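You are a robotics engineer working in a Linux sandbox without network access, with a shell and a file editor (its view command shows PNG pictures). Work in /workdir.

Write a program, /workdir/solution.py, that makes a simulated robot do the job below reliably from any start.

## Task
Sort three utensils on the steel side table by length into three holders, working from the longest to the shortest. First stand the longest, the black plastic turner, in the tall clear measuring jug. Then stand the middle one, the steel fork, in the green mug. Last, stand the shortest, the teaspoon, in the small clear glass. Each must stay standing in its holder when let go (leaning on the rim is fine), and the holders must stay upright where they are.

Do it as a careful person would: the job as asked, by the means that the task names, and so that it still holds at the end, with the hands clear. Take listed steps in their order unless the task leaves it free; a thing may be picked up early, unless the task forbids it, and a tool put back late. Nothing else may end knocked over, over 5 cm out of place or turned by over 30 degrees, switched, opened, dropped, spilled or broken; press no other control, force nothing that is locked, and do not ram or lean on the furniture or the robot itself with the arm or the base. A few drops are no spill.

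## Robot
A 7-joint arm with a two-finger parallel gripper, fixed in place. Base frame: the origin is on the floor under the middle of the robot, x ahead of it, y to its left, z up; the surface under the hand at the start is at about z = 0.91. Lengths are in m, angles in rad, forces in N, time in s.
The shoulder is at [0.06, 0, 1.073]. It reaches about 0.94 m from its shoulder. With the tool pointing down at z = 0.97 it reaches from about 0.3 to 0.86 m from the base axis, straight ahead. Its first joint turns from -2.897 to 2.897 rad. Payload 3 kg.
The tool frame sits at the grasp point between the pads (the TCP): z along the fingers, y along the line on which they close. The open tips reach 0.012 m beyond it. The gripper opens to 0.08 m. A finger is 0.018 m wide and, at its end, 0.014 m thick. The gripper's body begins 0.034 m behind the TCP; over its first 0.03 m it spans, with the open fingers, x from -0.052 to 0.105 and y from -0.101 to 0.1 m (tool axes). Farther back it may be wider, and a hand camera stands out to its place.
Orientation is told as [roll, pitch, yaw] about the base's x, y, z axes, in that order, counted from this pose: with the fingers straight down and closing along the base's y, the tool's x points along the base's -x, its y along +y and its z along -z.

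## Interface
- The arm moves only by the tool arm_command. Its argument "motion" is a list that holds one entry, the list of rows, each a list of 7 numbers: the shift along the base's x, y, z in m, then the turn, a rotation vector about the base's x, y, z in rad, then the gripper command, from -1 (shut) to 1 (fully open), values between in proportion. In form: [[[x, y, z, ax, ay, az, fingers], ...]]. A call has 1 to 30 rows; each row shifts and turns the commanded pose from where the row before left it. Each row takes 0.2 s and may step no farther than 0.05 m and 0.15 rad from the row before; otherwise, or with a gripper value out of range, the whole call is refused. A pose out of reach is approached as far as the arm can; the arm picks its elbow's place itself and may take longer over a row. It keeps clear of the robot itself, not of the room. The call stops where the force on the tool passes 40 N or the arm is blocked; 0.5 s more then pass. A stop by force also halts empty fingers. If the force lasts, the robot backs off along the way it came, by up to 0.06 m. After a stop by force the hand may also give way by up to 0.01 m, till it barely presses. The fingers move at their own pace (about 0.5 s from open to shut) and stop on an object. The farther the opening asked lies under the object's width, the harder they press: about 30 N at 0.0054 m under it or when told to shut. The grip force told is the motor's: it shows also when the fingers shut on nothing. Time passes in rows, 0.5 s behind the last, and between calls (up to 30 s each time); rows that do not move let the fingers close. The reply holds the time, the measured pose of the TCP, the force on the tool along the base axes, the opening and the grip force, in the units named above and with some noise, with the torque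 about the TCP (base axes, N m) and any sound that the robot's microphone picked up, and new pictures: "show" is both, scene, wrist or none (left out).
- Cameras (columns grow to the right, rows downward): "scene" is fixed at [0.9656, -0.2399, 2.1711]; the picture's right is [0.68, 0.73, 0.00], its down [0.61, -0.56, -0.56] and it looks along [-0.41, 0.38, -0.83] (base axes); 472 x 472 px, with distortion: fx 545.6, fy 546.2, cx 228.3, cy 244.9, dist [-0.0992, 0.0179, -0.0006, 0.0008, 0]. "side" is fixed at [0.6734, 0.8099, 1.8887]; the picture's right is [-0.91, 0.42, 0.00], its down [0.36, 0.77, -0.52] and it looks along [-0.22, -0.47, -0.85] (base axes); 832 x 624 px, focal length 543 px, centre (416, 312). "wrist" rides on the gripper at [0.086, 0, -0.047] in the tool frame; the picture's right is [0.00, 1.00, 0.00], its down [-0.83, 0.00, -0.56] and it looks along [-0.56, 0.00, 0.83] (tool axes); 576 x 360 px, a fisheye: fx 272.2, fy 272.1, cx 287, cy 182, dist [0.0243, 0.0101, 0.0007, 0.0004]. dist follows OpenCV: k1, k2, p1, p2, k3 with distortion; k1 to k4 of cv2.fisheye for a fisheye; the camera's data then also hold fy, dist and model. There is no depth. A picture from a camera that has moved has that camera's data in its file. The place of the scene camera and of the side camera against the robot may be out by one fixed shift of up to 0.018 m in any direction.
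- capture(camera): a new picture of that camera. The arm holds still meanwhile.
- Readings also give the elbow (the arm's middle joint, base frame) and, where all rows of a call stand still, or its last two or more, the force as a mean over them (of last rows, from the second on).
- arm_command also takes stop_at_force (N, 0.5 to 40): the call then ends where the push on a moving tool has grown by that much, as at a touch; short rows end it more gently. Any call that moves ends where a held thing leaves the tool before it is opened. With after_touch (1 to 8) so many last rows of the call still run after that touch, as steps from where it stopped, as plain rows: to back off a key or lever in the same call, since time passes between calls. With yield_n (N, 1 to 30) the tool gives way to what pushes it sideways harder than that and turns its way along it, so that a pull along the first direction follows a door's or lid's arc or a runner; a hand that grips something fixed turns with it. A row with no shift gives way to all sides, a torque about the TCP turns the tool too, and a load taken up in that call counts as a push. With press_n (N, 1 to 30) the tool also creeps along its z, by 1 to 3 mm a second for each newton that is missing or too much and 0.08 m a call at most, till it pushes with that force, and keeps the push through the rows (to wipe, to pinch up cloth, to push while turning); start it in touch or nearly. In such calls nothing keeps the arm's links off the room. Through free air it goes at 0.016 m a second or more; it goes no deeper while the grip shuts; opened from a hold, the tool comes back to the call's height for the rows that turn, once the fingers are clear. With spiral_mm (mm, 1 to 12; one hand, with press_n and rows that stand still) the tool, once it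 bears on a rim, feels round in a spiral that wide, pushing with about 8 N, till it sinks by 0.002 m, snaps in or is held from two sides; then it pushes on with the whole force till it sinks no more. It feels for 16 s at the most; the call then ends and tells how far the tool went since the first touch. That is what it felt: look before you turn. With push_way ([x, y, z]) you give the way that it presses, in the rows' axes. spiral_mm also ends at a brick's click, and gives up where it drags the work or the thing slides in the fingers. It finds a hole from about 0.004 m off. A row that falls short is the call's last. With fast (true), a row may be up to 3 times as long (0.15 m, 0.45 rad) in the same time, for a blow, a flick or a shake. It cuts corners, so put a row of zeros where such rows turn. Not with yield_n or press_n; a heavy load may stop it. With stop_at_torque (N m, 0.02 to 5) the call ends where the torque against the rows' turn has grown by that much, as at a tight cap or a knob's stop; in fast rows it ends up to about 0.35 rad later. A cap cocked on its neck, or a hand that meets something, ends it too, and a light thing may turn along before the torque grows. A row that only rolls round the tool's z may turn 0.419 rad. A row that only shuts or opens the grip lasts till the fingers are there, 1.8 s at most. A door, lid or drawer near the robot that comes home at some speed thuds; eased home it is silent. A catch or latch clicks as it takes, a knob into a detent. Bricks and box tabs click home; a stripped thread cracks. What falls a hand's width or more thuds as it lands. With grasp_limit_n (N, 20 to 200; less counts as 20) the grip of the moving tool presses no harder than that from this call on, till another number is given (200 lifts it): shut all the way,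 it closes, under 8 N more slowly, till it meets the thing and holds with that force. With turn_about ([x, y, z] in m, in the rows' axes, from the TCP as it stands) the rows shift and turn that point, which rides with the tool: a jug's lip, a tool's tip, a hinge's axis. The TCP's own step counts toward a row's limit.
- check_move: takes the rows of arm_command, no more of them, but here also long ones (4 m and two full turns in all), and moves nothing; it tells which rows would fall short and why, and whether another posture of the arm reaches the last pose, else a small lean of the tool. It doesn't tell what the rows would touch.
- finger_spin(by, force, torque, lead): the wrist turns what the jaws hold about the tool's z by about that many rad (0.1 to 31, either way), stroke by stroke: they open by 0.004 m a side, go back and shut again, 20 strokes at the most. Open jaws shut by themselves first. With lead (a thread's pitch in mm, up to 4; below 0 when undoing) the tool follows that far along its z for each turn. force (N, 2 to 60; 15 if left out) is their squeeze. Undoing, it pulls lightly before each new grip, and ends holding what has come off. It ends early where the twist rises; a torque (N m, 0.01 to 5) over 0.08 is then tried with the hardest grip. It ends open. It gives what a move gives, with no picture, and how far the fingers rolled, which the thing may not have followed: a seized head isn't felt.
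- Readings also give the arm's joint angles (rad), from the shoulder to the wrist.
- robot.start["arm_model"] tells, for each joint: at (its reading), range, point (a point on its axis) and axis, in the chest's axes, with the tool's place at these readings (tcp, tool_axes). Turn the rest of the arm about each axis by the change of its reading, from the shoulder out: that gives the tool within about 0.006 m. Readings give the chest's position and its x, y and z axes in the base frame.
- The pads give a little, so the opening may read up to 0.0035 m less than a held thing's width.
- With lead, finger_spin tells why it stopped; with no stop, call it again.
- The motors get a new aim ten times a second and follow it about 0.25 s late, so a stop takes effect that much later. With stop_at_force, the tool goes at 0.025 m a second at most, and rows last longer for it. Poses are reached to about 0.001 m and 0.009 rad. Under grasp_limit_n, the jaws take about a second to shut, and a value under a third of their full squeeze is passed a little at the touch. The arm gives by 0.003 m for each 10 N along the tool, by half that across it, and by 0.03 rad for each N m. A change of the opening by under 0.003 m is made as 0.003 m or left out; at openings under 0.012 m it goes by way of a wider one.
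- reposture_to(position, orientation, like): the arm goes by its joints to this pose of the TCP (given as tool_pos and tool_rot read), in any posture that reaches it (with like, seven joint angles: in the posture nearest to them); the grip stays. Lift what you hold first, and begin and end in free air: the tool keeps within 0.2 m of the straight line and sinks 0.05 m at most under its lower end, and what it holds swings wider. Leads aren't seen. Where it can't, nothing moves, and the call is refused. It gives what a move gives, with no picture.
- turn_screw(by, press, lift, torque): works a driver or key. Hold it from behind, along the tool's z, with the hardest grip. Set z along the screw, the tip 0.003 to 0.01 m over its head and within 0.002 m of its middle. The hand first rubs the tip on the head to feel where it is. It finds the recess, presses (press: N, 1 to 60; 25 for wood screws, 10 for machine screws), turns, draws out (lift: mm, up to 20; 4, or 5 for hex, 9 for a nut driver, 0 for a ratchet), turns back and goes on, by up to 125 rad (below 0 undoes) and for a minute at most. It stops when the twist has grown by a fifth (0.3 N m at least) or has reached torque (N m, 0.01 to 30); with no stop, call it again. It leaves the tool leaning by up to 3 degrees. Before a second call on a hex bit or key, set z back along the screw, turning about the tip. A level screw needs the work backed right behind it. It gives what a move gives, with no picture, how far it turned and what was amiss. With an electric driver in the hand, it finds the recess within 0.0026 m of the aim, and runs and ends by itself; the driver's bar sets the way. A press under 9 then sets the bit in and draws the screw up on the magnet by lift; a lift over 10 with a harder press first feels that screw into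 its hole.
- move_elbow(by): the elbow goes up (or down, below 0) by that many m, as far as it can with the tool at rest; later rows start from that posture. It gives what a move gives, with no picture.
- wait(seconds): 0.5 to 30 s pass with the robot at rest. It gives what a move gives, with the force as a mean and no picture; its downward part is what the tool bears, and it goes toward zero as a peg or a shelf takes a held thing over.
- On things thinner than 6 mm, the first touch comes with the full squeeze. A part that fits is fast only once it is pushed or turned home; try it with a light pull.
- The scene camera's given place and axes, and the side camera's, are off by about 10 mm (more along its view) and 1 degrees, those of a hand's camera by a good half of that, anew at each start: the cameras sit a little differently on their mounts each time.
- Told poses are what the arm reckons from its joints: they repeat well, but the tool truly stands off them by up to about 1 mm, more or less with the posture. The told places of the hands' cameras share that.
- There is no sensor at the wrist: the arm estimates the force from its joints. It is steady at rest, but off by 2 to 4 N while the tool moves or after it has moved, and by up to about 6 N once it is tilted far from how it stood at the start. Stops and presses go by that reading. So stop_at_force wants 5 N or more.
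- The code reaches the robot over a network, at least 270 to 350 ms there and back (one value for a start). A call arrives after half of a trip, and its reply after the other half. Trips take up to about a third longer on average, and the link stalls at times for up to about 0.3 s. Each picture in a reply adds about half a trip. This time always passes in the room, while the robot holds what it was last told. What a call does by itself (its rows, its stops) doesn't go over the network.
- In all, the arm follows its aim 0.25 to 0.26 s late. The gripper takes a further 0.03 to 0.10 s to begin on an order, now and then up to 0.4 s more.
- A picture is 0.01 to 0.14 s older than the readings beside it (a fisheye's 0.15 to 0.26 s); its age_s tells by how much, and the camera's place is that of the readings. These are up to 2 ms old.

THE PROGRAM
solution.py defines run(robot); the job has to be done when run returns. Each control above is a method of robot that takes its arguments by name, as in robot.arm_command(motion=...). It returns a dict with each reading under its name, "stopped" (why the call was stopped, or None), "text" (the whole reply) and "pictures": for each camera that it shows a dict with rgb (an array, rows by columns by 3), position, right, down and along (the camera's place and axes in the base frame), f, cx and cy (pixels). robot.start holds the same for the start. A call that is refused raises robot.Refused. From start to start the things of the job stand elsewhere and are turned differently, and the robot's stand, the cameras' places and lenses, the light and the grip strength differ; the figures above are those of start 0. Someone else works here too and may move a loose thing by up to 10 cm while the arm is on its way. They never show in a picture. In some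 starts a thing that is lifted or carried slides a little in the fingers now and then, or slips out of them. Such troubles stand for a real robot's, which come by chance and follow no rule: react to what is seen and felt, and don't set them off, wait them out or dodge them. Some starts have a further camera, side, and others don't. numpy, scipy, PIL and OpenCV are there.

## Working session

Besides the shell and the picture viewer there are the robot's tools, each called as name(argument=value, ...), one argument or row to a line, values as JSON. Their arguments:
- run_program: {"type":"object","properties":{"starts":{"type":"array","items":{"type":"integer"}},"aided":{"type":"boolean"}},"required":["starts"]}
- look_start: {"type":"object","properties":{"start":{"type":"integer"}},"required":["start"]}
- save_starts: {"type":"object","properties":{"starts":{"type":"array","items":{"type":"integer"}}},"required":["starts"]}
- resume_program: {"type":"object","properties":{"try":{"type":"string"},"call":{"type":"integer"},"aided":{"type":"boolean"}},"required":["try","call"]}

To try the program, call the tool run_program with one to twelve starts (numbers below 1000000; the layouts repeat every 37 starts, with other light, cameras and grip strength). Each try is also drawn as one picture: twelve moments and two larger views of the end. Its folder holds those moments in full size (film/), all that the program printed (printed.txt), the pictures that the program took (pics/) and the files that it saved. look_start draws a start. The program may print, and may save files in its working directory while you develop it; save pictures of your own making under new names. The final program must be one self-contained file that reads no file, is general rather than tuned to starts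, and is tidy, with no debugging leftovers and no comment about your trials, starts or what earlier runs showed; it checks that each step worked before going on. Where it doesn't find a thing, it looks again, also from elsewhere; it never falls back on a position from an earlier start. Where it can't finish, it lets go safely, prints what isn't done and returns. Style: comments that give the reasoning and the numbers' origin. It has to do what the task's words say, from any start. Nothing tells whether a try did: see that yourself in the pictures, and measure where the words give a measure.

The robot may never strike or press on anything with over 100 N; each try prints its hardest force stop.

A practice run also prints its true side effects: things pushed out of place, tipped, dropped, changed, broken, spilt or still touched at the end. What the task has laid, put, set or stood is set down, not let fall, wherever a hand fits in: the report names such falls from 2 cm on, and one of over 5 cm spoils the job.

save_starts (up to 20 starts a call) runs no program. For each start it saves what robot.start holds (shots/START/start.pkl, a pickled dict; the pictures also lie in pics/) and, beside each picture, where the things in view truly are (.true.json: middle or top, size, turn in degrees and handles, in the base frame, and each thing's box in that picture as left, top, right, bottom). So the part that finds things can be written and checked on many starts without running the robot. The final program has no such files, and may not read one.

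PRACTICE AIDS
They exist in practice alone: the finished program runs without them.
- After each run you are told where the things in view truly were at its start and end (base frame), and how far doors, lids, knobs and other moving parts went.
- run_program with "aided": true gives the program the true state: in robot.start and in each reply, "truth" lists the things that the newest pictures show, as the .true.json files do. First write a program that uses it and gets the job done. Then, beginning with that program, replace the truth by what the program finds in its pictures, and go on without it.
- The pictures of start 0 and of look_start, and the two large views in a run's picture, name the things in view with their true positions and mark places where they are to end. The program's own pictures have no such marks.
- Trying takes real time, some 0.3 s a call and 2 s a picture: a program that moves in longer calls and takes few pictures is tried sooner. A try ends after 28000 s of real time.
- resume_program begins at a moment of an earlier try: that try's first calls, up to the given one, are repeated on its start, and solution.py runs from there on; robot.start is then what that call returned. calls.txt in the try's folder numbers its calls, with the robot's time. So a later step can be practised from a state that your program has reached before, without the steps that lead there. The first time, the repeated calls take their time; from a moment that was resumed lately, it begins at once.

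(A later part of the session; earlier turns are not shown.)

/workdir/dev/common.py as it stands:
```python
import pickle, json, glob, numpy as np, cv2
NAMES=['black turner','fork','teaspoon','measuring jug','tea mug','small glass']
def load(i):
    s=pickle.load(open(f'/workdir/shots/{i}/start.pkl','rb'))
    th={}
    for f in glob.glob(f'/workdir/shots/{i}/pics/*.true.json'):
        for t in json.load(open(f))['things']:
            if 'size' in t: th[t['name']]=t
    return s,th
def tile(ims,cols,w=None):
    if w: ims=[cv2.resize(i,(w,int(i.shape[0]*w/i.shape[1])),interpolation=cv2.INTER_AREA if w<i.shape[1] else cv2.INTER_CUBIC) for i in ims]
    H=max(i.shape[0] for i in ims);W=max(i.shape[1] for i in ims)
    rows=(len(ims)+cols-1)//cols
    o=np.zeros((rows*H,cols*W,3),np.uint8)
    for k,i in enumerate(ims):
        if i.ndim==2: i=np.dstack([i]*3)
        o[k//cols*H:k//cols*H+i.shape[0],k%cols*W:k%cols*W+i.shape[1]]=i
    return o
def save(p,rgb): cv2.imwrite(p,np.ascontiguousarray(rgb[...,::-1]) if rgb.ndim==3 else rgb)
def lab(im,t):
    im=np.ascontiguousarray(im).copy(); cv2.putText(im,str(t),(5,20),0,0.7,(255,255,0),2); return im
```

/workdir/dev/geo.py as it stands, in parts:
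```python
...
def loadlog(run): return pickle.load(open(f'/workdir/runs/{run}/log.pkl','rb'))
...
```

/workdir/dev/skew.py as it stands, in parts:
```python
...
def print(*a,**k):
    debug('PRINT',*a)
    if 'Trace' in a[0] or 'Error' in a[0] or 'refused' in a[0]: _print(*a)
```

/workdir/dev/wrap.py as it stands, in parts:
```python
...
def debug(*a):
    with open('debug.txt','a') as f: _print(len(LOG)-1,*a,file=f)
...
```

```bash
cd /workdir/src; sed -n 1,260p p6_job.py
```

```text
# ---------------------------------------------------------------- grips and stands

DIRECT_TILTS = np.array([35, 27, 18, 9, 0])  # at 35 degrees the hand's body is still 13 mm over the table

# Any grip will do to fetch a utensil, so the search widens till there is a good enough one:
# tilts, rolls, skews, rises, how many grips are tried, and the cost that is good enough.
FETCHES = (((0, 12, 24, 35), (0, 7), (0,), (0,), 60, 5.5),                         # in the open
           ((0, 12, 24, 35), (0, 7, 14, 20), (0, 25), (0,), 300, 5.5),             # beside a thing, or far out
           ((0, 12, 24, 35), (0, 10), (0,), (0.003, 0.006, 0.009), 120, np.inf),   # on top of a thing
           ((35, 42), (0, 10), (0, 25, 45, 60), (0,), 120, np.inf))                # at the very end of the reach


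def either_way(angles):
    return np.union1d(angles, np.negative(angles))


def tilt_cost(tilt):
    """The more the hand leans as it grips, the higher it stays as it stands the utensil."""
    return 0.05 * (35 - tilt)


def grips(shape, lying, along, tilt, roll=0, skew=0, flip=0, rise=0):
    """Tool poses on a lying utensil, the openings to come down with, and a cost for each.

    `tilt` points the fingers toward the head, `roll` leans the hand to a side and `skew` turns
    it about the vertical, all in degrees.  Unflipped, the camera is on the head's side.  With
    `rise` the fingers stop that much higher, clear of a thing on which the utensil lies.
    """
    along, tilt, roll, skew, flip = np.broadcast_arrays(along, tilt, roll, skew, flip)
    tools = (pose(apply(lying, shape.point(along))) @ about("z", bearing(lying[:3, 0]) + skew * DEG)
             @ about("x", roll * DEG) @ about("y", -tilt * DEG) @ about("x", np.pi) @ about("z", np.pi * flip))
    # 7 mm to spare on each side; a wider opening would lift a rolled hand too far off the table.
    openings = 2 * np.interp(along, *shape.halves) + 0.014 + 0.018 * np.abs(np.tan(skew * DEG))
    corner = np.stack([np.full_like(openings, 0.009), openings / 2 + 0.012, np.full_like(openings, 0.012)], 1)
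    # The tips' lowest corner stops 0.7 mm over the table, which is the arm's own precision.
    tools[:, 2, 3] = np.maximum(tools[:, 2, 3], TABLE + 0.0007 + (np.abs(tools[:, 2, :3]) * corner).sum(1)) + rise
    # The bite is the pad's area beyond the handle's line: from 40 mm2 on it holds well.
    line = apply(np.linalg.inv(tools) @ lying, shape.point(along[:, None] + np.linspace(-0.02, 0.02, 41)))
    bite = 1e3 * (np.clip(0.012 - line[..., 2], 0, 0.012) * (np.abs(line[..., 0]) < 0.009)).sum(1)
    costs = np.where(bite < 8, np.inf, np.clip(40 / (bite + 1) - 1, 0, None))
    return tools, openings, costs + 0.08 * np.abs(roll) + 0.05 * np.abs(skew)


def lifts(tools, drawn_back=0):
    """Moves 80 mm off the table; drawn back along the fingers, they spare some reach."""
    ways = unit(UP - np.reshape(drawn_back, (-1, 1)) * tools[:, :3, 2])
    return pose(ways[:, None] * np.array([[0], [0.04], [0.08]])) @ tools[:, None]


def standing_tool(shape, held, lean):
    """The tool as it stands the utensil in its holder at the origin, leaning away from the hand to x."""
    holder = PAIRS[shape]
    spine = apply(held, shape.spine)
    shaft = unit(spine[norm(spine).argmin()] - spine[-1])
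    across = unit(np.cross(shaft, UP))
    tool = np.eye(4)
    tool[:3, :3] = about("y", lean * DEG)[:3, :3] @ [np.cross(across, shaft), across, shaft]
    edges = apply(tool @ held, shape.edges)
    radii, heights = holder.inside
    edges += (heights[0] + shape.thickness / 2 - edges[:, 2].min()) * UP - edges[-1] * [1, 1, 0]
    # It goes in straight down, so it is put where its edges have the most room at the end.
    inside = edges[edges[:, 2] < holder.top]
    shifts = combinations(np.linspace(-0.04, 0.02, 61), np.linspace(-0.05, 0.05, 101), [0]).T
    room = (np.interp(inside[:, 2], heights, radii) - norm((inside + shifts[:, None])[..., :2])).min(1)
    return pose(edges[-1] - apply(tool @ held, shape.edges)[-1] + shifts[room.argmax()]) @ tool


def level_shift(before, after):
    """The shift and the turn about the vertical that lead from one lying pose to the other."""
    turn = about("z", bearing(after[:3, 0]) - bearing(before[:3, 0]))
    return pose(after[:3, 3] * [1, 1, 0]) @ turn @ pose(before[:3, 3] * [-1, -1, 0])


# ---------------------------------------------------------------- the job

ALL_ROUND = np.arange(0, 360, 30)


class Job:
    def __init__(self, robot):
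        self.body = Body(robot)
        self.eyes = Eyes(self.body)
        self.places = self.eyes.places
        self.in_hand, self.held = None, None  # a utensil, and its pose in the tool's frame
        self.lost, self.done = set(), set()   # things to be looked for; utensils seen standing
        self.overview = []                    # the survey's pictures
        self.spots, self.hull = [], None      # where things were found, and the polygon round them
        self.misses = []                      # grips that came to nothing, in the utensil's frame

    def obstacles(self, but=None):
        if not self.overview:
            return [(0, 0, 2, TABLE + 0.27)]  # till the table is surveyed, keep over its tallest thing
        # A holder that has left its place may be up to 0.1 m from it.
        return [(x, y, radius + 0.1 * (shape in self.lost and shape not in PAIRS), *rest)
                for shape, place in self.places.items() if shape not in (but, self.in_hand)
                for x, y, radius, *rest in shape.blocks(place)]

    def inland(self, points):
        """How far points lie inside the polygon of the things found, where the table is sure to be."""
        return -(points[..., :2] @ self.hull[:, :2].T + self.hull[:, 2]).max(-1)

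    def risk(self, points):
        """About 1 where a load that slips would land on another thing or near the table's edge."""
        over = gaps(points * [1, 1, 0], self.obstacles())
        return np.clip(1 - over / 0.05, 0, 1) + np.clip(1 - self.inland(points) / 0.06, 0, 3)

    def plans(self, moves, costs, but=None, opening=0.03, load=NO_LOAD, most=60):
        return plan_moves(self.body.arm, self.body.joints, moves, costs, self.obstacles(but), opening, load, most)

    def arrive(self, plan):
        self.body.travel(plan.tools[-1], plan.joints[-1], self.obstacles(), self.risk)

    def hold(self, shape=None, held=None):
        self.in_hand, self.held = shape, held
        self.body.load = shape.balls(held) if shape else NO_LOAD

    def on_edge(self):
        """Whether the held utensil has rolled, so that the fingers have it by its faces."""
        return self.body.width < self.in_hand.thickness + 0.001

    # -------------------------------- looking

    def look(self, holders=PAIRS.values()):
        """A picture.  Every one is checked for a holder that has been moved, lest the arm run into it."""
        if self.in_hand:
            self.places[self.in_hand] = self.body.tool @ self.held
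        view = self.eyes.look()
        for holder in holders:
            if self.overview and holder not in self.lost and self.eyes.gone(holder, view):
                self.lost.add(holder)
                raise Trouble(f"the {holder.name} is not where it was")
        return view

    def look_at(self, target, distances, slopes, headings=ALL_ROUND, then=None):
        """Pictures of a place, one from the handiest of these viewpoints or none if none is in reach.

        Slopes count down from level and headings from the way out from the robot, in degrees.
        `then` is the tool's pose that is wanted next.
        """
        # A held utensil hides the picture's middle, so the place is then put beside it.
        distance, slope, turn, side = combinations(distances, slopes, headings, (-22, 22) if self.in_hand else (0,))
        # The camera looks along x with its picture upside down, and 10 degrees past the place,
        # which centres that in the part of the picture that the fingers leave free.
        cameras = (pose(target) @ about("z", bearing(target - self.body.arm.shoulder) + turn * DEG)
                   @ about("y", slope * DEG) @ pose(distance[:, None] * [-1, 0, 0])
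                   @ about("y", -10 * DEG) @ about("z", side * DEG) @ pose(turn=np.full(3, 2 * np.pi / 27 ** 0.5)))
        tools = cameras @ np.linalg.inv(self.eyes.mount)
        costs = 2 * norm(tools[:, :3, 3] - self.body.tool[:3, 3])
        if self.in_hand:
            costs += self.risk((tools @ self.held)[:, :3, 3])
        if then is not None:
            costs += 0.5 * norm(turn_between(tools, then))
        for plan in self.plans(tools[:, None], costs, opening=self.body.opening, load=self.body.load, most=30)[:8]:
            with contextlib.suppress(NoWay):
                self.arrive(plan)
                return [self.look()]
        debug('no view', np.round(target, 2), distances, headings)
        return []

    def sweep(self, bearings, radius=0.5):
        """Pictures of all that lies in front of the robot, beginning at the end nearest to the hand."""
        foot = self.body.arm.shoulder * [1, 1, 0] + TABLE * UP
        ways = sorted(np.multiply(bearings, DEG), reverse=bearing(self.body.tool[:3, 3] - foot) > 0)
        return [view for way in ways for view in self.look_at(foot + radius * heading(way), [0.5], [70, 78], [-15, 0, 15])]

    def look_across(self):
        """Pictures of the holders and the dish from three more sides: they tell the mount's error from their places."""
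        middle = np.mean([self.places[shape][:3, 3] for shape in (DISH, *PAIRS.values()) if shape in self.places], 0)
        left = np.cross(UP, unit((middle - self.body.arm.shoulder) * [1, 1, 0]))
        return [view for turn, shift in ((-75, 0.1), (75, -0.1), (180, 0))
                for view in self.look_at(middle + shift * left, [0.38], [68, 80, 92], [turn - 15, turn, turn + 15])]

    def survey(self):
        """Maps the table.  A second sweep, farther out and between the first one's stops, follows at need."""
        views, bulky = [self.eyes.first], (MUG, DISH, JUG, GLASS, ROLL, TRAY, PAD)
        for bearings, radius in (((-70, -35, 0, 35, 70), 0.5), ((-55, -18, 18, 55, 90), 0.62)):
            views += self.sweep(bearings, radius)
            self.eyes.anchor(views)
            for shape in bulky:
                if shape not in self.places:
                    place, share = self.eyes.search(shape, views, self.eyes.reach)
                    if share > 2 * CHANCE:
                        self.places[shape] = place
            if len(self.places) == len(bulky):
                break
        for holder in PAIRS.values():
            if holder not in self.places:
                raise Trouble(f"the {holder.name} is nowhere to be seen")
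        views += self.look_across()
        self.eyes.calibrate(views, 0.005, 0.001, 0)
        for holder in PAIRS.values():
            self.eyes.turn_handle(holder, views)
        self.fence(*self.places.values())
        self.overview, self.lost = views, set(PAIRS)

    def fence(self, *places):
        self.spots += [place[:2, 3] for place in places]
        self.hull = ConvexHull(self.spots).equations

    def find(self, shape):
        """Looks for a thing on the table, and takes a match only once a close look has borne it out.

        It begins with the survey's pictures, or with new ones round the thing's last place; after
        two misses it sweeps over the whole table again.
        """
        everywhere = np.min(self.spots, 0) - 0.25, np.max(self.spots, 0) + 0.25
        last, views, corners = self.places.get(shape), list(self.overview), everywhere
        if last is not None:
            views, corners = [], (last[:2, 3] - 0.25, last[:2, 3] + 0.25)
            for headings in ((-30, -15, 0, 15, 30), (-90, -60, 60, 90)):
                views += self.look_at(last[:3, 3] * [1, 1, 0] + TABLE * UP, [0.32, 0.4], [55, 68, 80, 92], headings)
        for attempt in range(5):
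            if attempt == 2 or not views:
                views, corners = views + self.sweep((-35, 0, 35, 70), 0.6), everywhere
            place, _ = self.eyes.search(shape, views, corners, count=8 * (attempt + 1))
            views += (self.look_at(place[:3, 3], [0.25, 0.3], [50, 65, 80], ALL_ROUND[attempt % 2::2])
                      or self.look_at(place[:3, 3], [0.25, 0.3], [30, 40]))  # for the far end of the reach
            # The close look corrects a thing that was taken end for end, or face down.
            self.places[shape], _ = self.eyes.search(shape, views, (place[:2, 3] - 0.13, place[:2, 3] + 0.13))
            if self.eyes.confirm(shape, views[-1]):
                self.eyes.turn_handle(shape, views)
                self.fence(self.places[shape])
                return
            self.places.pop(shape)
            self.places.update({} if last is None else {shape: last})
        raise Trouble(f"the {shape.name} is nowhere to be seen")

    def seen_standing(self, shape):
        """Looks at the utensil's holder from two sides, and from two more if they do not show it there."""
        holder = PAIRS[shape]
        rim = self.places[holder][:3, 3] + holder.top * UP
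        views, headings = [], ALL_ROUND
        for _ in range(4):
            views += self.look_at(rim, [0.19, 0.26], [35, 50, 65], headings)
            if len(views) > 1 and self.eyes.stands(shape, views):
                return True
            taken = bearing(rim - (self.body.tool @ self.eyes.mount)[:3, 3]) - bearing(rim - self.body.arm.shoulder)
            headings = headings[np.cos(headings * DEG - taken) < np.cos(40 * DEG)]
        return False

    def seek(self, shape):
        """Finds out where a thing has ended up: a utensil may be in its holder or on the table."""
        if (shape in PAIRS and shape in self.places
                and norm((self.places[shape] - self.places[PAIRS[shape]])[:2, 3]) < 0.15 and self.seen_standing(shape)):
            self.done.add(shape)
        else:
            self.find(shape)
        self.lost.discard(shape)
        # What stood in a holder that was moved has to be seen in it again.
        for utensil in [utensil for utensil in self.done if PAIRS[utensil] is shape]:
            self.places[utensil] = pose((self.places[shape] - self.places[utensil])[:3, 3] * [1, 1, 0]) @ self.places[utensil]
            self.done.remove(utensil)
            self.lost.add(utensil)

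    # -------------------------------- picking up and laying down

    def plan_grips(self, shape, lying, *choices, extra=lambda *options: 0, most=60):
        *options, drawn_back = combinations(*choices, (0, 1))
```

```bash
cd /workdir/src; sed -n 261,500p p6_job.py
```

```text
        tools, openings, costs = grips(shape, lying, *options)
        for miss in self.misses:
            tried = lying @ miss
            costs += (norm(tools[:, :3, 3] - tried[:3, 3]) < 0.005) & (norm(turn_between(tools, tried)) < 0.15)
        plans = self.plans(lifts(tools, drawn_back), costs + extra(*options), shape, np.median(openings), most=most)
        return [(plan, openings[plan.index]) for plan in plans]

    def direct_grips(self, shape, lying):
        """The best grip from which the utensil can be stood, or None."""
        for plan, opening in self.plan_grips(shape, lying, shape.holds[:1], DIRECT_TILTS,
                                             extra=lambda along, tilt: tilt_cost(tilt))[:6]:
            if self.plan_stand(shape, np.linalg.inv(plan.tools[0]) @ lying):
                return plan, opening
        return None

    def plan_pick(self, shape):
        lying = self.places[shape]
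        direct = self.direct_grips(shape, lying)
        if direct and direct[0].cost < 3.5:
            return direct

        def detour(along, tilt, *_):
            # Laying it aside counts as much as a grip with hardly any room.
            return 3 + 0.005 * np.abs(tilt) + 10 * np.abs(along - shape.holds[0])

        options = [direct] if direct else []
        for *angles, rises, most, enough in FETCHES:
            options += self.plan_grips(shape, lying, shape.holds, *map(either_way, angles), (0, 1), rises,
                                       extra=detour, most=most)[:1]
            options.sort(key=lambda option: option[0].cost)
            if options and options[0][0].cost < enough:
                return options[0]
        raise Trouble(f"no grip reaches the {shape.name}")

    def pick(self, shape):
        planned = self.places[shape]
        plan, opening = self.plan_pick(shape)
        debug('pick', shape.name, plan.index, round(plan.cost, 2), np.round((np.linalg.inv(planned) @ plan.tools[0])[:3, 2:].T, 3).tolist())
        self.misses.append(np.linalg.inv(planned) @ plan.tools[0])
        self.body.grip(opening)
        self.arrive(plan)
        # Look from 80 mm and again from 25 mm up, since the utensil may be moved as the hand comes.
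        for share in (0.3, 0):
            if not self.eyes.follow(shape, self.look()):
                raise Trouble(f"the {shape.name} is not where it was")
            grip, _, above = level_shift(planned, self.places[shape]) @ plan.tools
            if apart(shape, planned, self.places[shape]) > 0.012:
                return  # the plan's clearances no longer hold, so a new one is due
            if share:
                self.body.go(pose(share * (above - grip)[:3, 3]) @ grip)
        self.body.feel(grip)
        debug('down', self.body.stopped, np.round(1e3 * (self.body.tool[:3, 3] - grip[:3, 3]), 1))
        if self.body.tool[2, 3] > grip[2, 3] + 0.004:
            raise Trouble(f"the fingers met something over the {shape.name}")
        self.body.grip(0)
        debug('shut', self.body.width)
        if not self.body.gripping():
            raise Trouble(f"the fingers shut beside the {shape.name}")
        self.misses.clear()
        # The pads centre the handle between them and turn it their way.
        held = np.linalg.inv(self.body.tool) @ self.places[shape]
        way = held[:3, 0]
        held = pose(turn=np.cross(way, unit(way * [1, 0, 1]))) @ held
        spine = apply(held, shape.spine)
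        self.hold(shape, pose(spine[norm(spine).argmin()] * [0, -1, 0]) @ held)
        self.body.go(above)

    def lay_aside(self):
        """Lays the utensil on a free spot of the table where a direct grip reaches it."""
        shape = self.in_hand
        rest = shape.at_rest(face_down=self.held[2, 2] > 0)
        radius, angle, turn = combinations(np.arange(0.36, 0.75, 0.04), np.arange(-90, 91, 5) * DEG,
                                           np.arange(-100, 101, 20) * DEG)
        spots = pose(self.body.arm.shoulder * [1, 1, 0] + radius[:, None] * heading(angle)) @ about("z", angle + turn) @ rest
        spots = spots[self.inland(apply(spots, shape.corners)).min(1) > 0]
        spots = spots[gaps(apply(spots, shape.edges[::3]), self.obstacles()).min(1) > 0.02]
        lays = lifts(spots @ np.linalg.inv(self.held))
        costs = (2 * norm(spots[:, :3, 3] - self.body.tool[:3, 3]) + 0.5 * self.risk(spots[:, :3, 3])
                 + 0.2 * norm(turn_between(self.body.tool, lays[:, 0])) + self.body.arm.overreach(lays).max(1))
        costs += np.where(hand_clearance(lays[:, 0], self.obstacles(), 0.03, NO_LOAD) > 0.012, 0, np.inf)
        tools, _, grip_costs = grips(shape, rest, shape.holds[0], DIRECT_TILTS)
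        regrip = np.linalg.inv(rest) @ tools[np.argmin(grip_costs + tilt_cost(DIRECT_TILTS))]
        regrips = self.plans(lifts(spots @ regrip), costs, most=120)
        plans = regrips and self.plans(lays[[plan.index for plan in regrips]],
                                       np.array([plan.cost for plan in regrips]), load=self.body.load)
        if not plans:
            raise Trouble(f"there is no free spot for the {shape.name}")
        down, _, above = plans[0].tools
        debug('lay', len(spots), len(regrips), round(plans[0].cost, 2))
        self.arrive(plans[0])
        self.body.go(pose(0.025 * UP) @ down)
        self.body.feel(down)
        debug('laid', self.body.stopped, np.round(1e3 * (self.body.tool[:3, 3] - down[:3, 3]), 1))
        if not self.body.gripping():
            raise Trouble(f"the {shape.name} slipped out of the fingers")
        if self.on_edge():
            self.lost.add(shape)  # it may tip over to either side
        spot = down @ self.held
        self.let_go()
        self.places[shape] = spot
        self.body.go(above)

    def let_go(self):
        """Opens by 8 mm a side, which frees the handle and keeps the fingers off things nearby."""
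        if self.in_hand:
            self.places[self.in_hand] = self.body.tool @ self.held
        self.hold()
        self.body.grip(min(self.body.width + 0.016, 0.08))

    # -------------------------------- standing

    def plan_stand(self, shape, held):
        """The hand may come from any side; it starts with the head 20 mm over the rim."""
        holder = PAIRS[shape]
        if held[0, 0] < 0.5 or (np.linalg.inv(held)[0, 3] > shape.holds[0] + 0.012):
            return None
        sides = np.arange(0, 360, 15) * DEG
        rises = np.outer([0, 0.5, 1], (holder.top - holder.inside[1, 0] + 0.02) * UP)
        for lean in shape.leans:
            moves = pose(self.places[holder][:3, 3] + rises) @ (about("z", sides) @ standing_tool(shape, held, lean))[:, None]
            plans = self.plans(moves, np.zeros(len(sides)), shape)
            if plans and plans[0].cost < 4:
                break
        return plans[0] if plans else None

    def check_hold(self, view):
        """Measures how the utensil now sits in the fingers, and tells how far it has slid."""
        shape, before = self.in_hand, self.held
        self.hold(shape, self.eyes.in_hand(shape, before, view))
        self.places[shape] = view.tool @ self.held
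        return apart(shape, before, self.held)

    def stand(self, plan):
        shape, holder = self.in_hand, PAIRS[self.in_hand]
        # From over the holder the camera does not see it, so it is checked on the way there.
        for view in self.look_at(self.places[holder][:3, 3] + holder.top / 2 * UP, [0.22, 0.29], [40, 55],
                                 np.arange(0, 360, 20), then=plan.tools[-1]):
            self.check_hold(view)
            if not self.eyes.follow(holder, view):
                raise Trouble(f"the {holder.name} is not where it was")
        for _ in range(3):
            plan = self.plan_stand(shape, self.held)
            if not plan:
                return
            debug('stand', shape.name, plan.index, round(plan.cost, 2))
            self.arrive(plan)
            if self.check_hold(self.look()) < 0.004:
                break
        down, halfway, above = plan.tools
        try:
            # The last aim is 1 mm too deep; a harder push would swing the utensil in the fingers.
            for goal, short in ((halfway, 0.005), (pose(-0.001 * UP) @ down, 0.015)):
                self.body.feel(goal)
                debug('in', self.body.stopped, np.round(1e3 * (self.body.tool[:3, 3] - goal[:3, 3]), 1), self.body.width)
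                if not self.body.gripping():
                    raise Trouble(f"the {shape.name} slipped out of the fingers")
                if self.body.tool[2, 3] > goal[2, 3] + short:
                    raise Trouble(f"the {shape.name} met something over the {holder.name}'s floor")
                self.look([holder])  # from so close, it hides the others
        except Trouble:
            if self.body.gripping():
                self.body.slide(above)
            raise
        self.let_go()
        self.lost.add(shape)
        # Up and back along the fingers is away from the handle, which leans the other way.
        self.body.go(pose(0.07 * unit(UP - down[:3, 2])) @ self.body.tool)

    # -------------------------------- the steps in turn

    def step(self):
        """Does the next thing that is due for the longest utensil that does not stand yet."""
        shape = self.in_hand or self.next_utensil()
        if not self.overview:
            self.survey()
        elif self.lost:
            self.seek(next(thing for thing in (*PAIRS.values(), *PAIRS) if thing in self.lost))
        elif not self.in_hand:
            self.pick(shape)
        elif shape is self.next_utensil() and not self.on_edge() and (plan := self.plan_stand(shape, self.held)):
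            self.stand(plan)
        else:
            self.lay_aside()

    def next_utensil(self):
        return next((shape for shape in PAIRS if shape not in self.done), None)

    def back_off(self):
        """After trouble: gets clear, and doubts the place of the thing that was next to be reached."""
        shape = self.in_hand or self.next_utensil()
        if self.body.gripping():
            self.lost.add(PAIRS[shape])
        else:
            self.let_go()
            self.lost.add(shape)
        if self.body.arm.clearance(self.body.joints[None], self.obstacles(), self.body.opening, self.body.load)[0] < 0.04:
            self.body.slide(pose(0.05 * unit(UP - self.body.tool[:3, 2])) @ self.body.tool)

    def sort(self):
        """Steps on till all three are seen standing: that takes 13 to 19 steps, and each mishap about 3 more."""
        for _ in range(60):
            try:
                self.step()
            except Trouble as trouble:
                print(f"Trouble: {trouble}.")
                self.back_off()
            if not self.next_utensil():
                return

    def withdraw(self):
        """Puts down what is still held, and lifts the hand clear of everything."""
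        try:
            if self.body.gripping():
                self.lost.clear()
                self.lay_aside()
        except Trouble:
            # With no free spot, it is set down on whatever lies under it.
            self.body.feel(pose((TABLE - self.body.tool[2, 3]) * UP) @ self.body.tool)
            self.let_go()
        self.body.slide(pose(max(0, TABLE + 0.3 - self.body.tool[2, 3]) * UP) @ self.body.tool)


def run(robot):
    job = Job(robot)
    try:
        job.sort()
    except robot.Refused as refusal:
        print(f"The robot refused a call: {refusal}")
    job.withdraw()
    for shape, holder in PAIRS.items():
        print(f"The {shape.name} stands in the {holder.name}." if shape in job.done
              else f"Not done: the {shape.name} was not seen standing in the {holder.name}.")
```

```bash
cd /workdir/runs/019_start92; cat printed.txt | head -30; grep -v ' route ' debug.txt | awk '$1>=165' | cut -c1-220; cat /workdir/dev/tl.py /workdir/dev/wr.py /workdir/dev/cur.py
```

```text
Trouble: the utensil slipped out of the fingers.
Trouble: the utensil slipped out of the fingers.
Trouble: the utensil slipped out of the fingers.
Trouble: the utensil slipped out of the fingers.
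Trouble: the teaspoon slipped out of the fingers.
The turner stands in the measuring jug.
The fork stands in the green mug.
The teaspoon stands in the small glass.
166 stands fork 6.8 [[0.46, 196.95], [0.32, 201.34]]
166 pick teaspoon 1675 6.38 [[0.405, 0.312, -0.859], [0.01, -0.0, 0.022]]
172 follow teaspoon 0.57 0.42 434 2.3
174 follow teaspoon 0.5 0.43 543 5.0
175 down None [0.5 0.3 0.6]
176 shut 0.0015
177 lay 751 76 1.4
183 laid stopped in row 7: the force on the tool changed by as much as was asked; the commanded pose now lies on the row's line, as far along as the tool got [0.7 0.9 1.8]
189 search teaspoon [0.308 0.68  0.91 ] [  0.55 450.36] [1.84, 1.42, 0.91, 0.96]
191 search teaspoon [0.307 0.68  0.91 ] [  0.51 682.83] [1.82, 1.4, 0.88, 1.07]
191 follow teaspoon 0.39 0.45 233 1.1
191 pick teaspoon 1 0.85 [[0.572, -0.0, -0.82], [-0.028, 0.0, 0.016]]
198 follow teaspoon 0.45 0.47 436 1.4
200 follow teaspoon 0.45 0.45 591 2.0
201 down stopped in row 7: the force on the tool passed its limit at 40 N (the readings are from after the stop); the commanded pose is now the measured one [-0.3 -0.9  0.1]
202 shut 0.0065
203 PRINT Trouble: the utensil slipped out of the fingers.
210 search teaspoon [0.315 0.631 0.91 ] [  0.48 497.74] [1.55, 1.44, 0.64, 0.46]
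212 search teaspoon [0.314 0.626 0.91 ] [  0.44 762.5 ] [1.53, 1.51, 0.59, 0.03]
212 follow teaspoon 0.33 0.4 261 0.9
212 pick teaspoon 4 1.97 [[0.307, -0.0, -0.952], [-0.028, 0.0, 0.015]]
222 follow teaspoon 0.43 0.47 451 4.2
224 follow teaspoon 0.38 0.32 612 2.9
225 down None [-0.3  0.3  0.6]
226 shut 0.0065
227 PRINT Trouble: the utensil slipped out of the fingers.
236 search teaspoon [0.315 0.578 0.91 ] [  0.58 513.58] [2.03, 1.69, 1.12, 1.09]
238 search teaspoon [0.315 0.577 0.91 ] [  0.57 770.02] [2.23, 1.86, 1.26, 1.25]
238 follow teaspoon 0.41 0.54 256 1.1
238 pick teaspoon 4 2.47 [[0.307, -0.0, -0.952], [-0.028, 0.0, 0.015]]
245 follow teaspoon 0.46 0.44 445 1.7
247 follow teaspoon 0.45 0.38 609 0.5
248 down None [ 0.4 -0.6  0. ]
249 shut 0.0065
257 hand 0.37 0.45 12
257 follow small glass 0.55 0.55 316 5.0
257 stand teaspoon 0 1.07
261 hand 0.36 0.36 4
262 in None [-0.3  0.2  0.4] 0.0015
264 in stopped in row 7: the held thing left the tool; the commanded pose is now the measured one [-0.1  0.1 20.9] 0.0
264 PRINT Trouble: the teaspoon slipped out of the fingers.
273 stands teaspoon 8.7 [[0.44, 119.58], [0.63, 130.58]]
274 PRINT The turner stands in the measuring jug.
274 PRINT The fork stands in the green mug.
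274 PRINT The teaspoon stands in the small glass.
274 cpu 80
import sys
from geo import *
L=loadlog(sys.argv[1]); a,b=int(sys.argv[2]),int(sys.argv[3]); names=sys.argv[4:] ; last={}
for i,(n,k,o) in enumerate(L):
    s=''
    for t in o.get('truth') or []:
        if any(x in t['name'] for x in names):
            v=(t['centre'],t['yaw'],t['tilt'])
            if last.get(t['name'])!=v: s+=f" {t['name']} {v}"
            last[t['name']]=v
    if a<=i<=b and (s or n!='capture'): print(i,n[:5],o.get('clock',''),o.get('tool_pos',''),o.get('grip_width',''),o.get('finger_force',''),(o.get('stopped') or '')[:70],s, o['text'][o['text'].find('sound'):][:60] if 'sound' in o['text'] else '')
import sys
from common import *
from geo import *
L=loadlog(sys.argv[1]); a,b=int(sys.argv[2]),int(sys.argv[3]); cam=sys.argv[4] if len(sys.argv)>4 else 'wrist'
ims=[lab(o['pictures'][cam]['rgb'],i) for i,(n,k,o) in enumerate(L) if a<=i<=b and cam in (o.get('pictures') or {})]
print(len(ims)); save('a.png',tile(ims,int(sys.argv[5]) if len(sys.argv)>5 else 4,int(sys.argv[6]) if len(sys.argv)>6 else 400))
import sys,pickle,glob,time,numpy as np
from geo import loadlog
from common import lab,tile,save
src=''.join(open(f'/workdir/src/{n}.py').read() for n in 'p0_head p1_shapes p2_arm p3_body p4_view p5_eyes p6_job'.split())
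debug=lambda *a:0
exec(src)
np.set_printoptions(suppress=True,precision=3,linewidth=160)
SH={x.name:x for x in (JUG,MUG,GLASS,DISH,PAD,ROLL,TRAY,TURNER,FORK,SPOON)}
TRUE={'black turner':TURNER,'fork':FORK,'teaspoon':SPOON,'measuring jug':JUG,'tea mug':MUG,'small glass':GLASS}
def truth(L,upto):
    T={}
    for n,k,o in L[:upto+1]:
        for t in o.get('truth') or []:
            if t['name'] in TRUE: T[TRUE[t['name']]]=t
    return T
class End(BaseException): pass
class Replay:
    class Refused(Exception): pass
    def __init__(s,run): s.L=loadlog(run); s.start=s.L[0][2]; s.i=0
    def __getattr__(s,n):
        def f(**k):
            if s.i+1>=len(s.L): raise End('log ends')
            m,kk,o=s.L[s.i+1]
            if m!=n: raise End(f'parts at {s.i+1}')
            s.i+=1; return o
        return f
def crop(v,sh,place,size=200,gamma=.8,dots=True,r=None):
    m,n,l=v.trace(sh,place[None]); m=m[0]; c=complex((m.real.min()+m.real.max())/2,(m.imag.min()+m.imag.max())/2); r=r or max(np.ptp(m.real),np.ptp(m.imag))*.75+5
    k=size/(2*r); M=np.array([[k,0,size/2-k*c.real],[0,k,size/2-k*c.imag]])
    im=cv2.warpAffine(np.uint8(255*(v.rgb/255)**gamma*(.6+.4*v.free[...,None])),M,(size,size),flags=cv2.INTER_CUBIC)
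    if dots:
        for p,ll in zip(m[::4],l[0][::4]):
            q=(p-c)*k+size/2*(1+1j)
            if abs(q)<1e4: cv2.circle(im,(int(q.real*16),int(q.imag*16)),14,(255,0,0) if ll>0 else (0,0,255),-1,cv2.LINE_AA,4)
    return im
def surveys(pat='*'):
    for f in sorted(glob.glob(f'sv/{pat}.pkl')):
        d=pickle.load(open(f,'rb')); E=Eyes.__new__(Eyes); E.places={SH[k]:p for k,p in d['places'].items()}; E.correction=d['corr']; E.spurned=[]
        yield f[3:-4].replace('_start','.'),E,[View(p,t,w,d['corr']) for p,t,w in d['views']],{SH[k]:t for k,t in d['truth'].items()},d
def true_pose(sh,t,V):
    return max((fit(sh,pose((*t['centre'][:2],0))@about('z',(t['yaw']+a)*DEG)@sh.rests[0],on_table(sh,.003),V) for a in (0,180)),key=lambda p:merit(sh,p,V))
def merit(sh,p,V): s,l=likeness(sh,p,V); return (s-CHANCE)*l**.25
```

```bash
cd /workdir/dev; export OMP_NUM_THREADS=1; python - <<'E'
from geo import *
L=loadlog('019_start92')
for i in list(range(199,204))+list(range(223,228))+list(range(261,266)):
    n,k,o=L[i]
    print(i,n,o.get('tool_pos'),o.get('tool_rot'),o.get('ft_force'),o.get('grip_width'),o.get('joint angles'),(o.get('stopped') or '')[:60])
print(L[201][2]['text'])
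print(L[201][1])
E
python tl.py 019_start92 183 274 teaspoon | cut -c1-200 | grep teaspoon
```

```text
199 arm_command [0.3178, 0.6474, 0.9491] [0.002, 0.611, -1.309] [1.4, 0.7, 1.1] 0.0205 [1.239, 0.447, -0.066, 1.901, 0.963, 0.468, 1.688] 
200 capture None None None None None 
201 arm_command [0.3167, 0.6527, 0.9258] [0.0, 0.611, -1.301] [0.8, -0.8, 0.9] 0.0205 [1.223, 0.501, -0.042, 1.874, 0.997, 0.449, 1.644] stopped in row 7: the force on the tool passed its limit at 
202 arm_command [0.3166, 0.6526, 0.9259] [0.0, 0.611, -1.301] [0.3, -0.7, 1.1] 0.0065 [1.223, 0.499, -0.042, 1.874, 0.997, 0.449, 1.644] 
203 arm_command [0.3228, 0.6301, 1.0012] [0.0, 0.609, -1.302] [-0.4, -0.2, -1.5] 0.0 [1.236, 0.326, -0.096, 1.948, 0.867, 0.543, 1.766] 
223 arm_command [0.31, 0.6021, 0.9484] [-0.003, 0.311, -1.734] [-0.2, -1.1, 1.3] 0.0209 [0.66, 0.393, 0.52, 2.042, -0.225, 0.464, -3.246] 
224 capture None None None None None 
225 arm_command [0.3099, 0.6009, 0.9255] [0.005, 0.316, -1.7] [-0.7, -1.3, 1.4] 0.0209 [0.665, 0.433, 0.506, 2.054, -0.264, 0.412, -3.257] 
226 arm_command [0.31, 0.6008, 0.9256] [0.005, 0.316, -1.702] [-0.5, -1.3, 1.4] 0.0065 [0.665, 0.433, 0.506, 2.054, -0.264, 0.412, -3.255] 
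227 arm_command [0.3104, 0.6001, 1.005] [-0.002, 0.313, -1.703] [-1.1, 0.1, -1.0] 0.0 [0.572, 0.3, 0.614, 2.018, -0.145, 0.579, -3.33] stopped in row 4: the held thing left the tool; the commande
261 capture None None None None None 
262 arm_command [0.7292, 0.5345, 1.0646] [0.005, -1.105, -0.004] [1.8, -2.4, -0.6] 0.0015 [0.756, 0.757, -0.024, 1.232, -1.323, 0.656, 1.669] 
263 capture None None None None None 
264 arm_command [0.7294, 0.5344, 1.0391] [-0.012, -1.11, 0.01] [0.1, -0.8, -0.1] 0.0 [0.77, 0.789, -0.045, 1.236, -1.36, 0.646, 1.721] stopped in row 7: the held thing left the tool; the commande
265 arm_command [0.7296, 0.5342, 1.0392] [-0.011, -1.11, 0.01] [-0.4, -1.4, 0.0] 0.016 [0.77, 0.789, -0.045, 1.236, -1.36, 0.646, 1.719] 
clock: 365.1
tool_pos: [0.3167, 0.6527, 0.9258]
tool_rot: [0.0, 0.611, -1.301]
ft_force: [0.8, -0.8, 0.9]
moment: [-0.16, -0.21, 0.24]
grip_width: 0.0205
finger_force: 0.1
joint angles: [1.223, 0.501, -0.042, 1.874, 0.997, 0.449, 1.644]
elbow: [0.1391, 0.209, 1.3109]
joints allow a turn about the tool's z of: [0.524, -6.283]
chest position: [0.0, 0.0, 1.0731]
chest axes: [[1.0, 0.0, 0.0], [0.0, 1.0, 0.0], [0.0, 0.0, 1.0]]
stops so far: 1, the hardest at 40 N
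stopped in row 7: the force on the tool passed its limit at 40 N (the readings are from after the stop); the commanded pose is now the measured one
{'motion': [[[-0.0001179439690170663, 0.0008827383928275344, -0.003343998220196106, -7.969113165961395e-05, 0.0002208874546249589, 0.0008413415423419617, np.float64(-0.4793333333333334)], [-0.0001179439690170663, 0.0008827383928275344, -0.003343998220196106, -7.969113165961395e-05, 0.0002208874546249589, 0.0008413415423419617, np.float64(-0.4793333333333334)], [-0.0001179439690170663, 0.0008827383928275344, -0.003343998220196106, -7.969113165961395e-05, 0.0002208874546249589, 0.0008413415423419617, np.float64(-0.4793333333333334)], [-0.0001179439690170663, 0.0008827383928275344, -0.003343998220196106, -7.969113165961395e-05, 0.0002208874546249589, 0.0008413415423419617, np.float64(-0.4793333333333334)], [-0.0001179439690170663, 0.0008827383928275344, -0.003343998220196106, -7.969113165961395e-05, 0.0002208874546249589, 0.0008413415423419617, np.float64(-0.4793333333333334)], [-0.0001179439690170663, 0.0008827383928275344, -0.003343998220196106, -7.969113165961395e-05, 0.0002208874546249589, 0.0008413415423419617, np.float64(-0.4793333333333334)], [-0.0001179439690170663, 0.0008827383928275344, -0.003343998220196106, -7.969113165961395e-05, 0.0002208874546249589, 0.0008413415423419617, np.float64(-0.4793333333333334)]]], 'stop_at_force': 7}
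183 arm_c 334.1 [0.3066, 0.6884, 0.9342] 0.0015 24.7 stopped in row 7: the force on the tool changed by as much as was aske  teaspoon ([0.308, 0.679, 0.92], 100.0, 67) 
184 arm_c 335.6 [0.3056, 0.6879, 0.9339] 0.0175 0.1   teaspoon ([0.309, 0.68, 0.917], 104.0, 13) 
185 arm_c 337.3 [0.3062, 0.6875, 1.0117] 0.0175 0.0   teaspoon ([0.308, 0.68, 0.917], 103.0, 13) 
202 arm_c 366.5 [0.3166, 0.6526, 0.9259] 0.0065 25.3   teaspoon ([0.309, 0.681, 0.917], 103.0, 14) 
203 arm_c 368.2 [0.3228, 0.6301, 1.0012] 0.0 19.4   teaspoon ([0.322, 0.642, 0.938], 91.0, 30) 
204 arm_c 369.7 [0.323, 0.6302, 1.0015] 0.016 0.0   teaspoon ([0.313, 0.631, 0.917], 82.0, 18) 
226 arm_c 406.5 [0.31, 0.6008, 0.9256] 0.0065 24.8   teaspoon ([0.314, 0.631, 0.917], 84.0, 14) 
227 arm_c 408.6 [0.3104, 0.6001, 1.005] 0.0 19.7 stopped in row 4: the held thing left the tool; the commanded pose is   teaspoon ([0.318, 0.579, 0.917], 115.0, 0) 
228 arm_c 410.0 [0.3103, 0.6001, 1.005] 0.016 0.1   teaspoon ([0.316, 0.578, 0.917], 115.0, 13) 
249 arm_c 445.6 [0.3294, 0.5513, 0.9249] 0.0065 24.8   teaspoon ([0.316, 0.578, 0.917], 114.0, 13) 
250 arm_c 447.2 [0.3282, 0.5516, 1.0046] 0.0065 24.8   teaspoon ([0.316, 0.579, 0.997], 114.0, 13) 
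251 repos 448.9 [0.3459, 0.5651, 1.0362] 0.0065 25.2   teaspoon ([0.332, 0.591, 1.029], 119.0, 19) 
252 repos 450.3 [0.3955, 0.5999, 1.0996] 0.0065 25.2   teaspoon ([0.377, 0.623, 1.091], 133.0, 34) 
253 repos 452.0 [0.4896, 0.6144, 1.1466] 0.0065 24.5   teaspoon ([0.469, 0.628, 1.128], 154.0, 51) 
254 repos 453.3 [0.5336, 0.5977, 1.1611] 0.0065 25.2   teaspoon ([0.515, 0.607, 1.139], 165.0, 54) 
255 repos 454.8 [0.5858, 0.5645, 1.1415] 0.0065 25.2   teaspoon ([0.57, 0.566, 1.116], -176.0, 53) 
256 repos 455.8 [0.5872, 0.5651, 1.135] 0.0065 25.0   teaspoon ([0.571, 0.566, 1.109], -176.0, 52) 
258 repos 458.9 [0.6292, 0.4986, 1.125] 0.0065 25.0   teaspoon ([0.617, 0.498, 1.097], -177.0, 54) 
259 repos 460.4 [0.6794, 0.4973, 1.1165] 0.0065 24.8   teaspoon ([0.674, 0.496, 1.086], -178.0, 68) 
260 repos 462.0 [0.7296, 0.5346, 1.1089] 0.0015 24.7   teaspoon ([0.737, 0.538, 1.076], 141.0, 99) 
262 arm_c 466.4 [0.7292, 0.5345, 1.0646] 0.0015 24.7   teaspoon ([0.737, 0.538, 1.032], 141.0, 99) 
264 arm_c 469.1 [0.7294, 0.5344, 1.0391] 0.0 19.7 stopped in row 7: the held thing left the tool; the commanded pose is   teaspoon ([0.739, 0.53, 0.976], 178.0, 59) 
```

```bash
cd /workdir/dev; export OMP_NUM_THREADS=1; python - <<'E'
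import glob,re
import numpy as np
for f in sorted(glob.glob('/workdir/runs/01[6-9]_start*/debug.txt')):
    s=[]
    for l in open(f):
        m=re.match(r'(\d+) down (.*?)\[(.*)\]',l)
        if m: s.append(('S' if 'stopped' in m[2] else '')+m[3].split()[-1])
    print(f.split('/')[3][4:],' '.join(s),end=' | ')
E
```

```text
start25 0.1 0.4 0.9 1.2 0.7 | start26 -0.4 0.1 -0.4 -0.1 -0.3 | start27 -0.2 0.3 0.2 0.4 -0.3 | start28 -0.3 0.7 -0.6 -0.2 0.3 | start29 0.1 0.2 0.5 -0.2 0. | start30 -0.1 -0.1 1.2 0.6 -0.3 -0. -0.3 0.1 0.2 0. -0.3 0.2 -0.3 -0.5 0.2 -0.1 0.6 S0.1 1.1 0.6 -0.3 | start31 1. -0.5 0.5 | start32 -0.1 0.1 0.1 0.5 0. | start33 0.5 -0.4 0.3 0.5 -0.5 0.5 | start34 0.1 -0.1 -0.5 0.7 -0. 0.5 | start36 0. -1.1 -0.4 -0.8 -0.1 | start25 0.9 1.4 0.4 0.8 | start28 -0.2 0. 0.4 -0.6 | start30 0.2 0.3 0.2 -0.6 | start33 0.2 0.2 -0.2 -0.5 | start104 0.6 -0.1 0. 0.3 0.4 -0.7 | start37 0.8 0.2 0.1 -0.5 -0.3 | start38 -0.6 0.3 -0.3 -0.1 -0.3 | start40 -0.1 0.3 -0.1 -0. -0.4 | start43 0.5 -0.7 0.1 0. 0.1 0.1 | start45 0.3 0.1 0.4 0.4 | start47 -0.7 0.4 0.3 0.5 0.7 0.6 | start49 0.1 -0.4 0.4 -0.1 -0.7 | start51 -0.1 0. 0.6 0. | start55  | start57 -0.4 0.3 0. 0.7 | start67 -0.4 0.8 1.8 0.6 | start39 0.3 -0.4 0.4 -0.3 0. 0.2 | start41 0.7 -0.9 -0.4 0. -0.5 -0.2 | start42 0.3 -0.6 0.2 0.3 -1. | start44 -0.2 0.2 -0.2 0.3 -0.2 | start46 -0.6 -0.2 -0.1 0.3 -0.3 | start48 -0.2 0.6 -0.4 -0.6 0.1 | start50 0.6 -0.6 0.2 0.6 | start52 -0.3 -0.1 0.4 0.5 0.5 | start53 -0.8 -0.8 0.1 0.3 0. | start54 0.3 -0.2 -0.1 0.2 | start55 0.2 0.8 -0.5 -0.3 0.1 -0.1 | start92 0.3 -0.2 0.2 0.3 -0.1 0.6 S0.1 0.6 0. | 
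```

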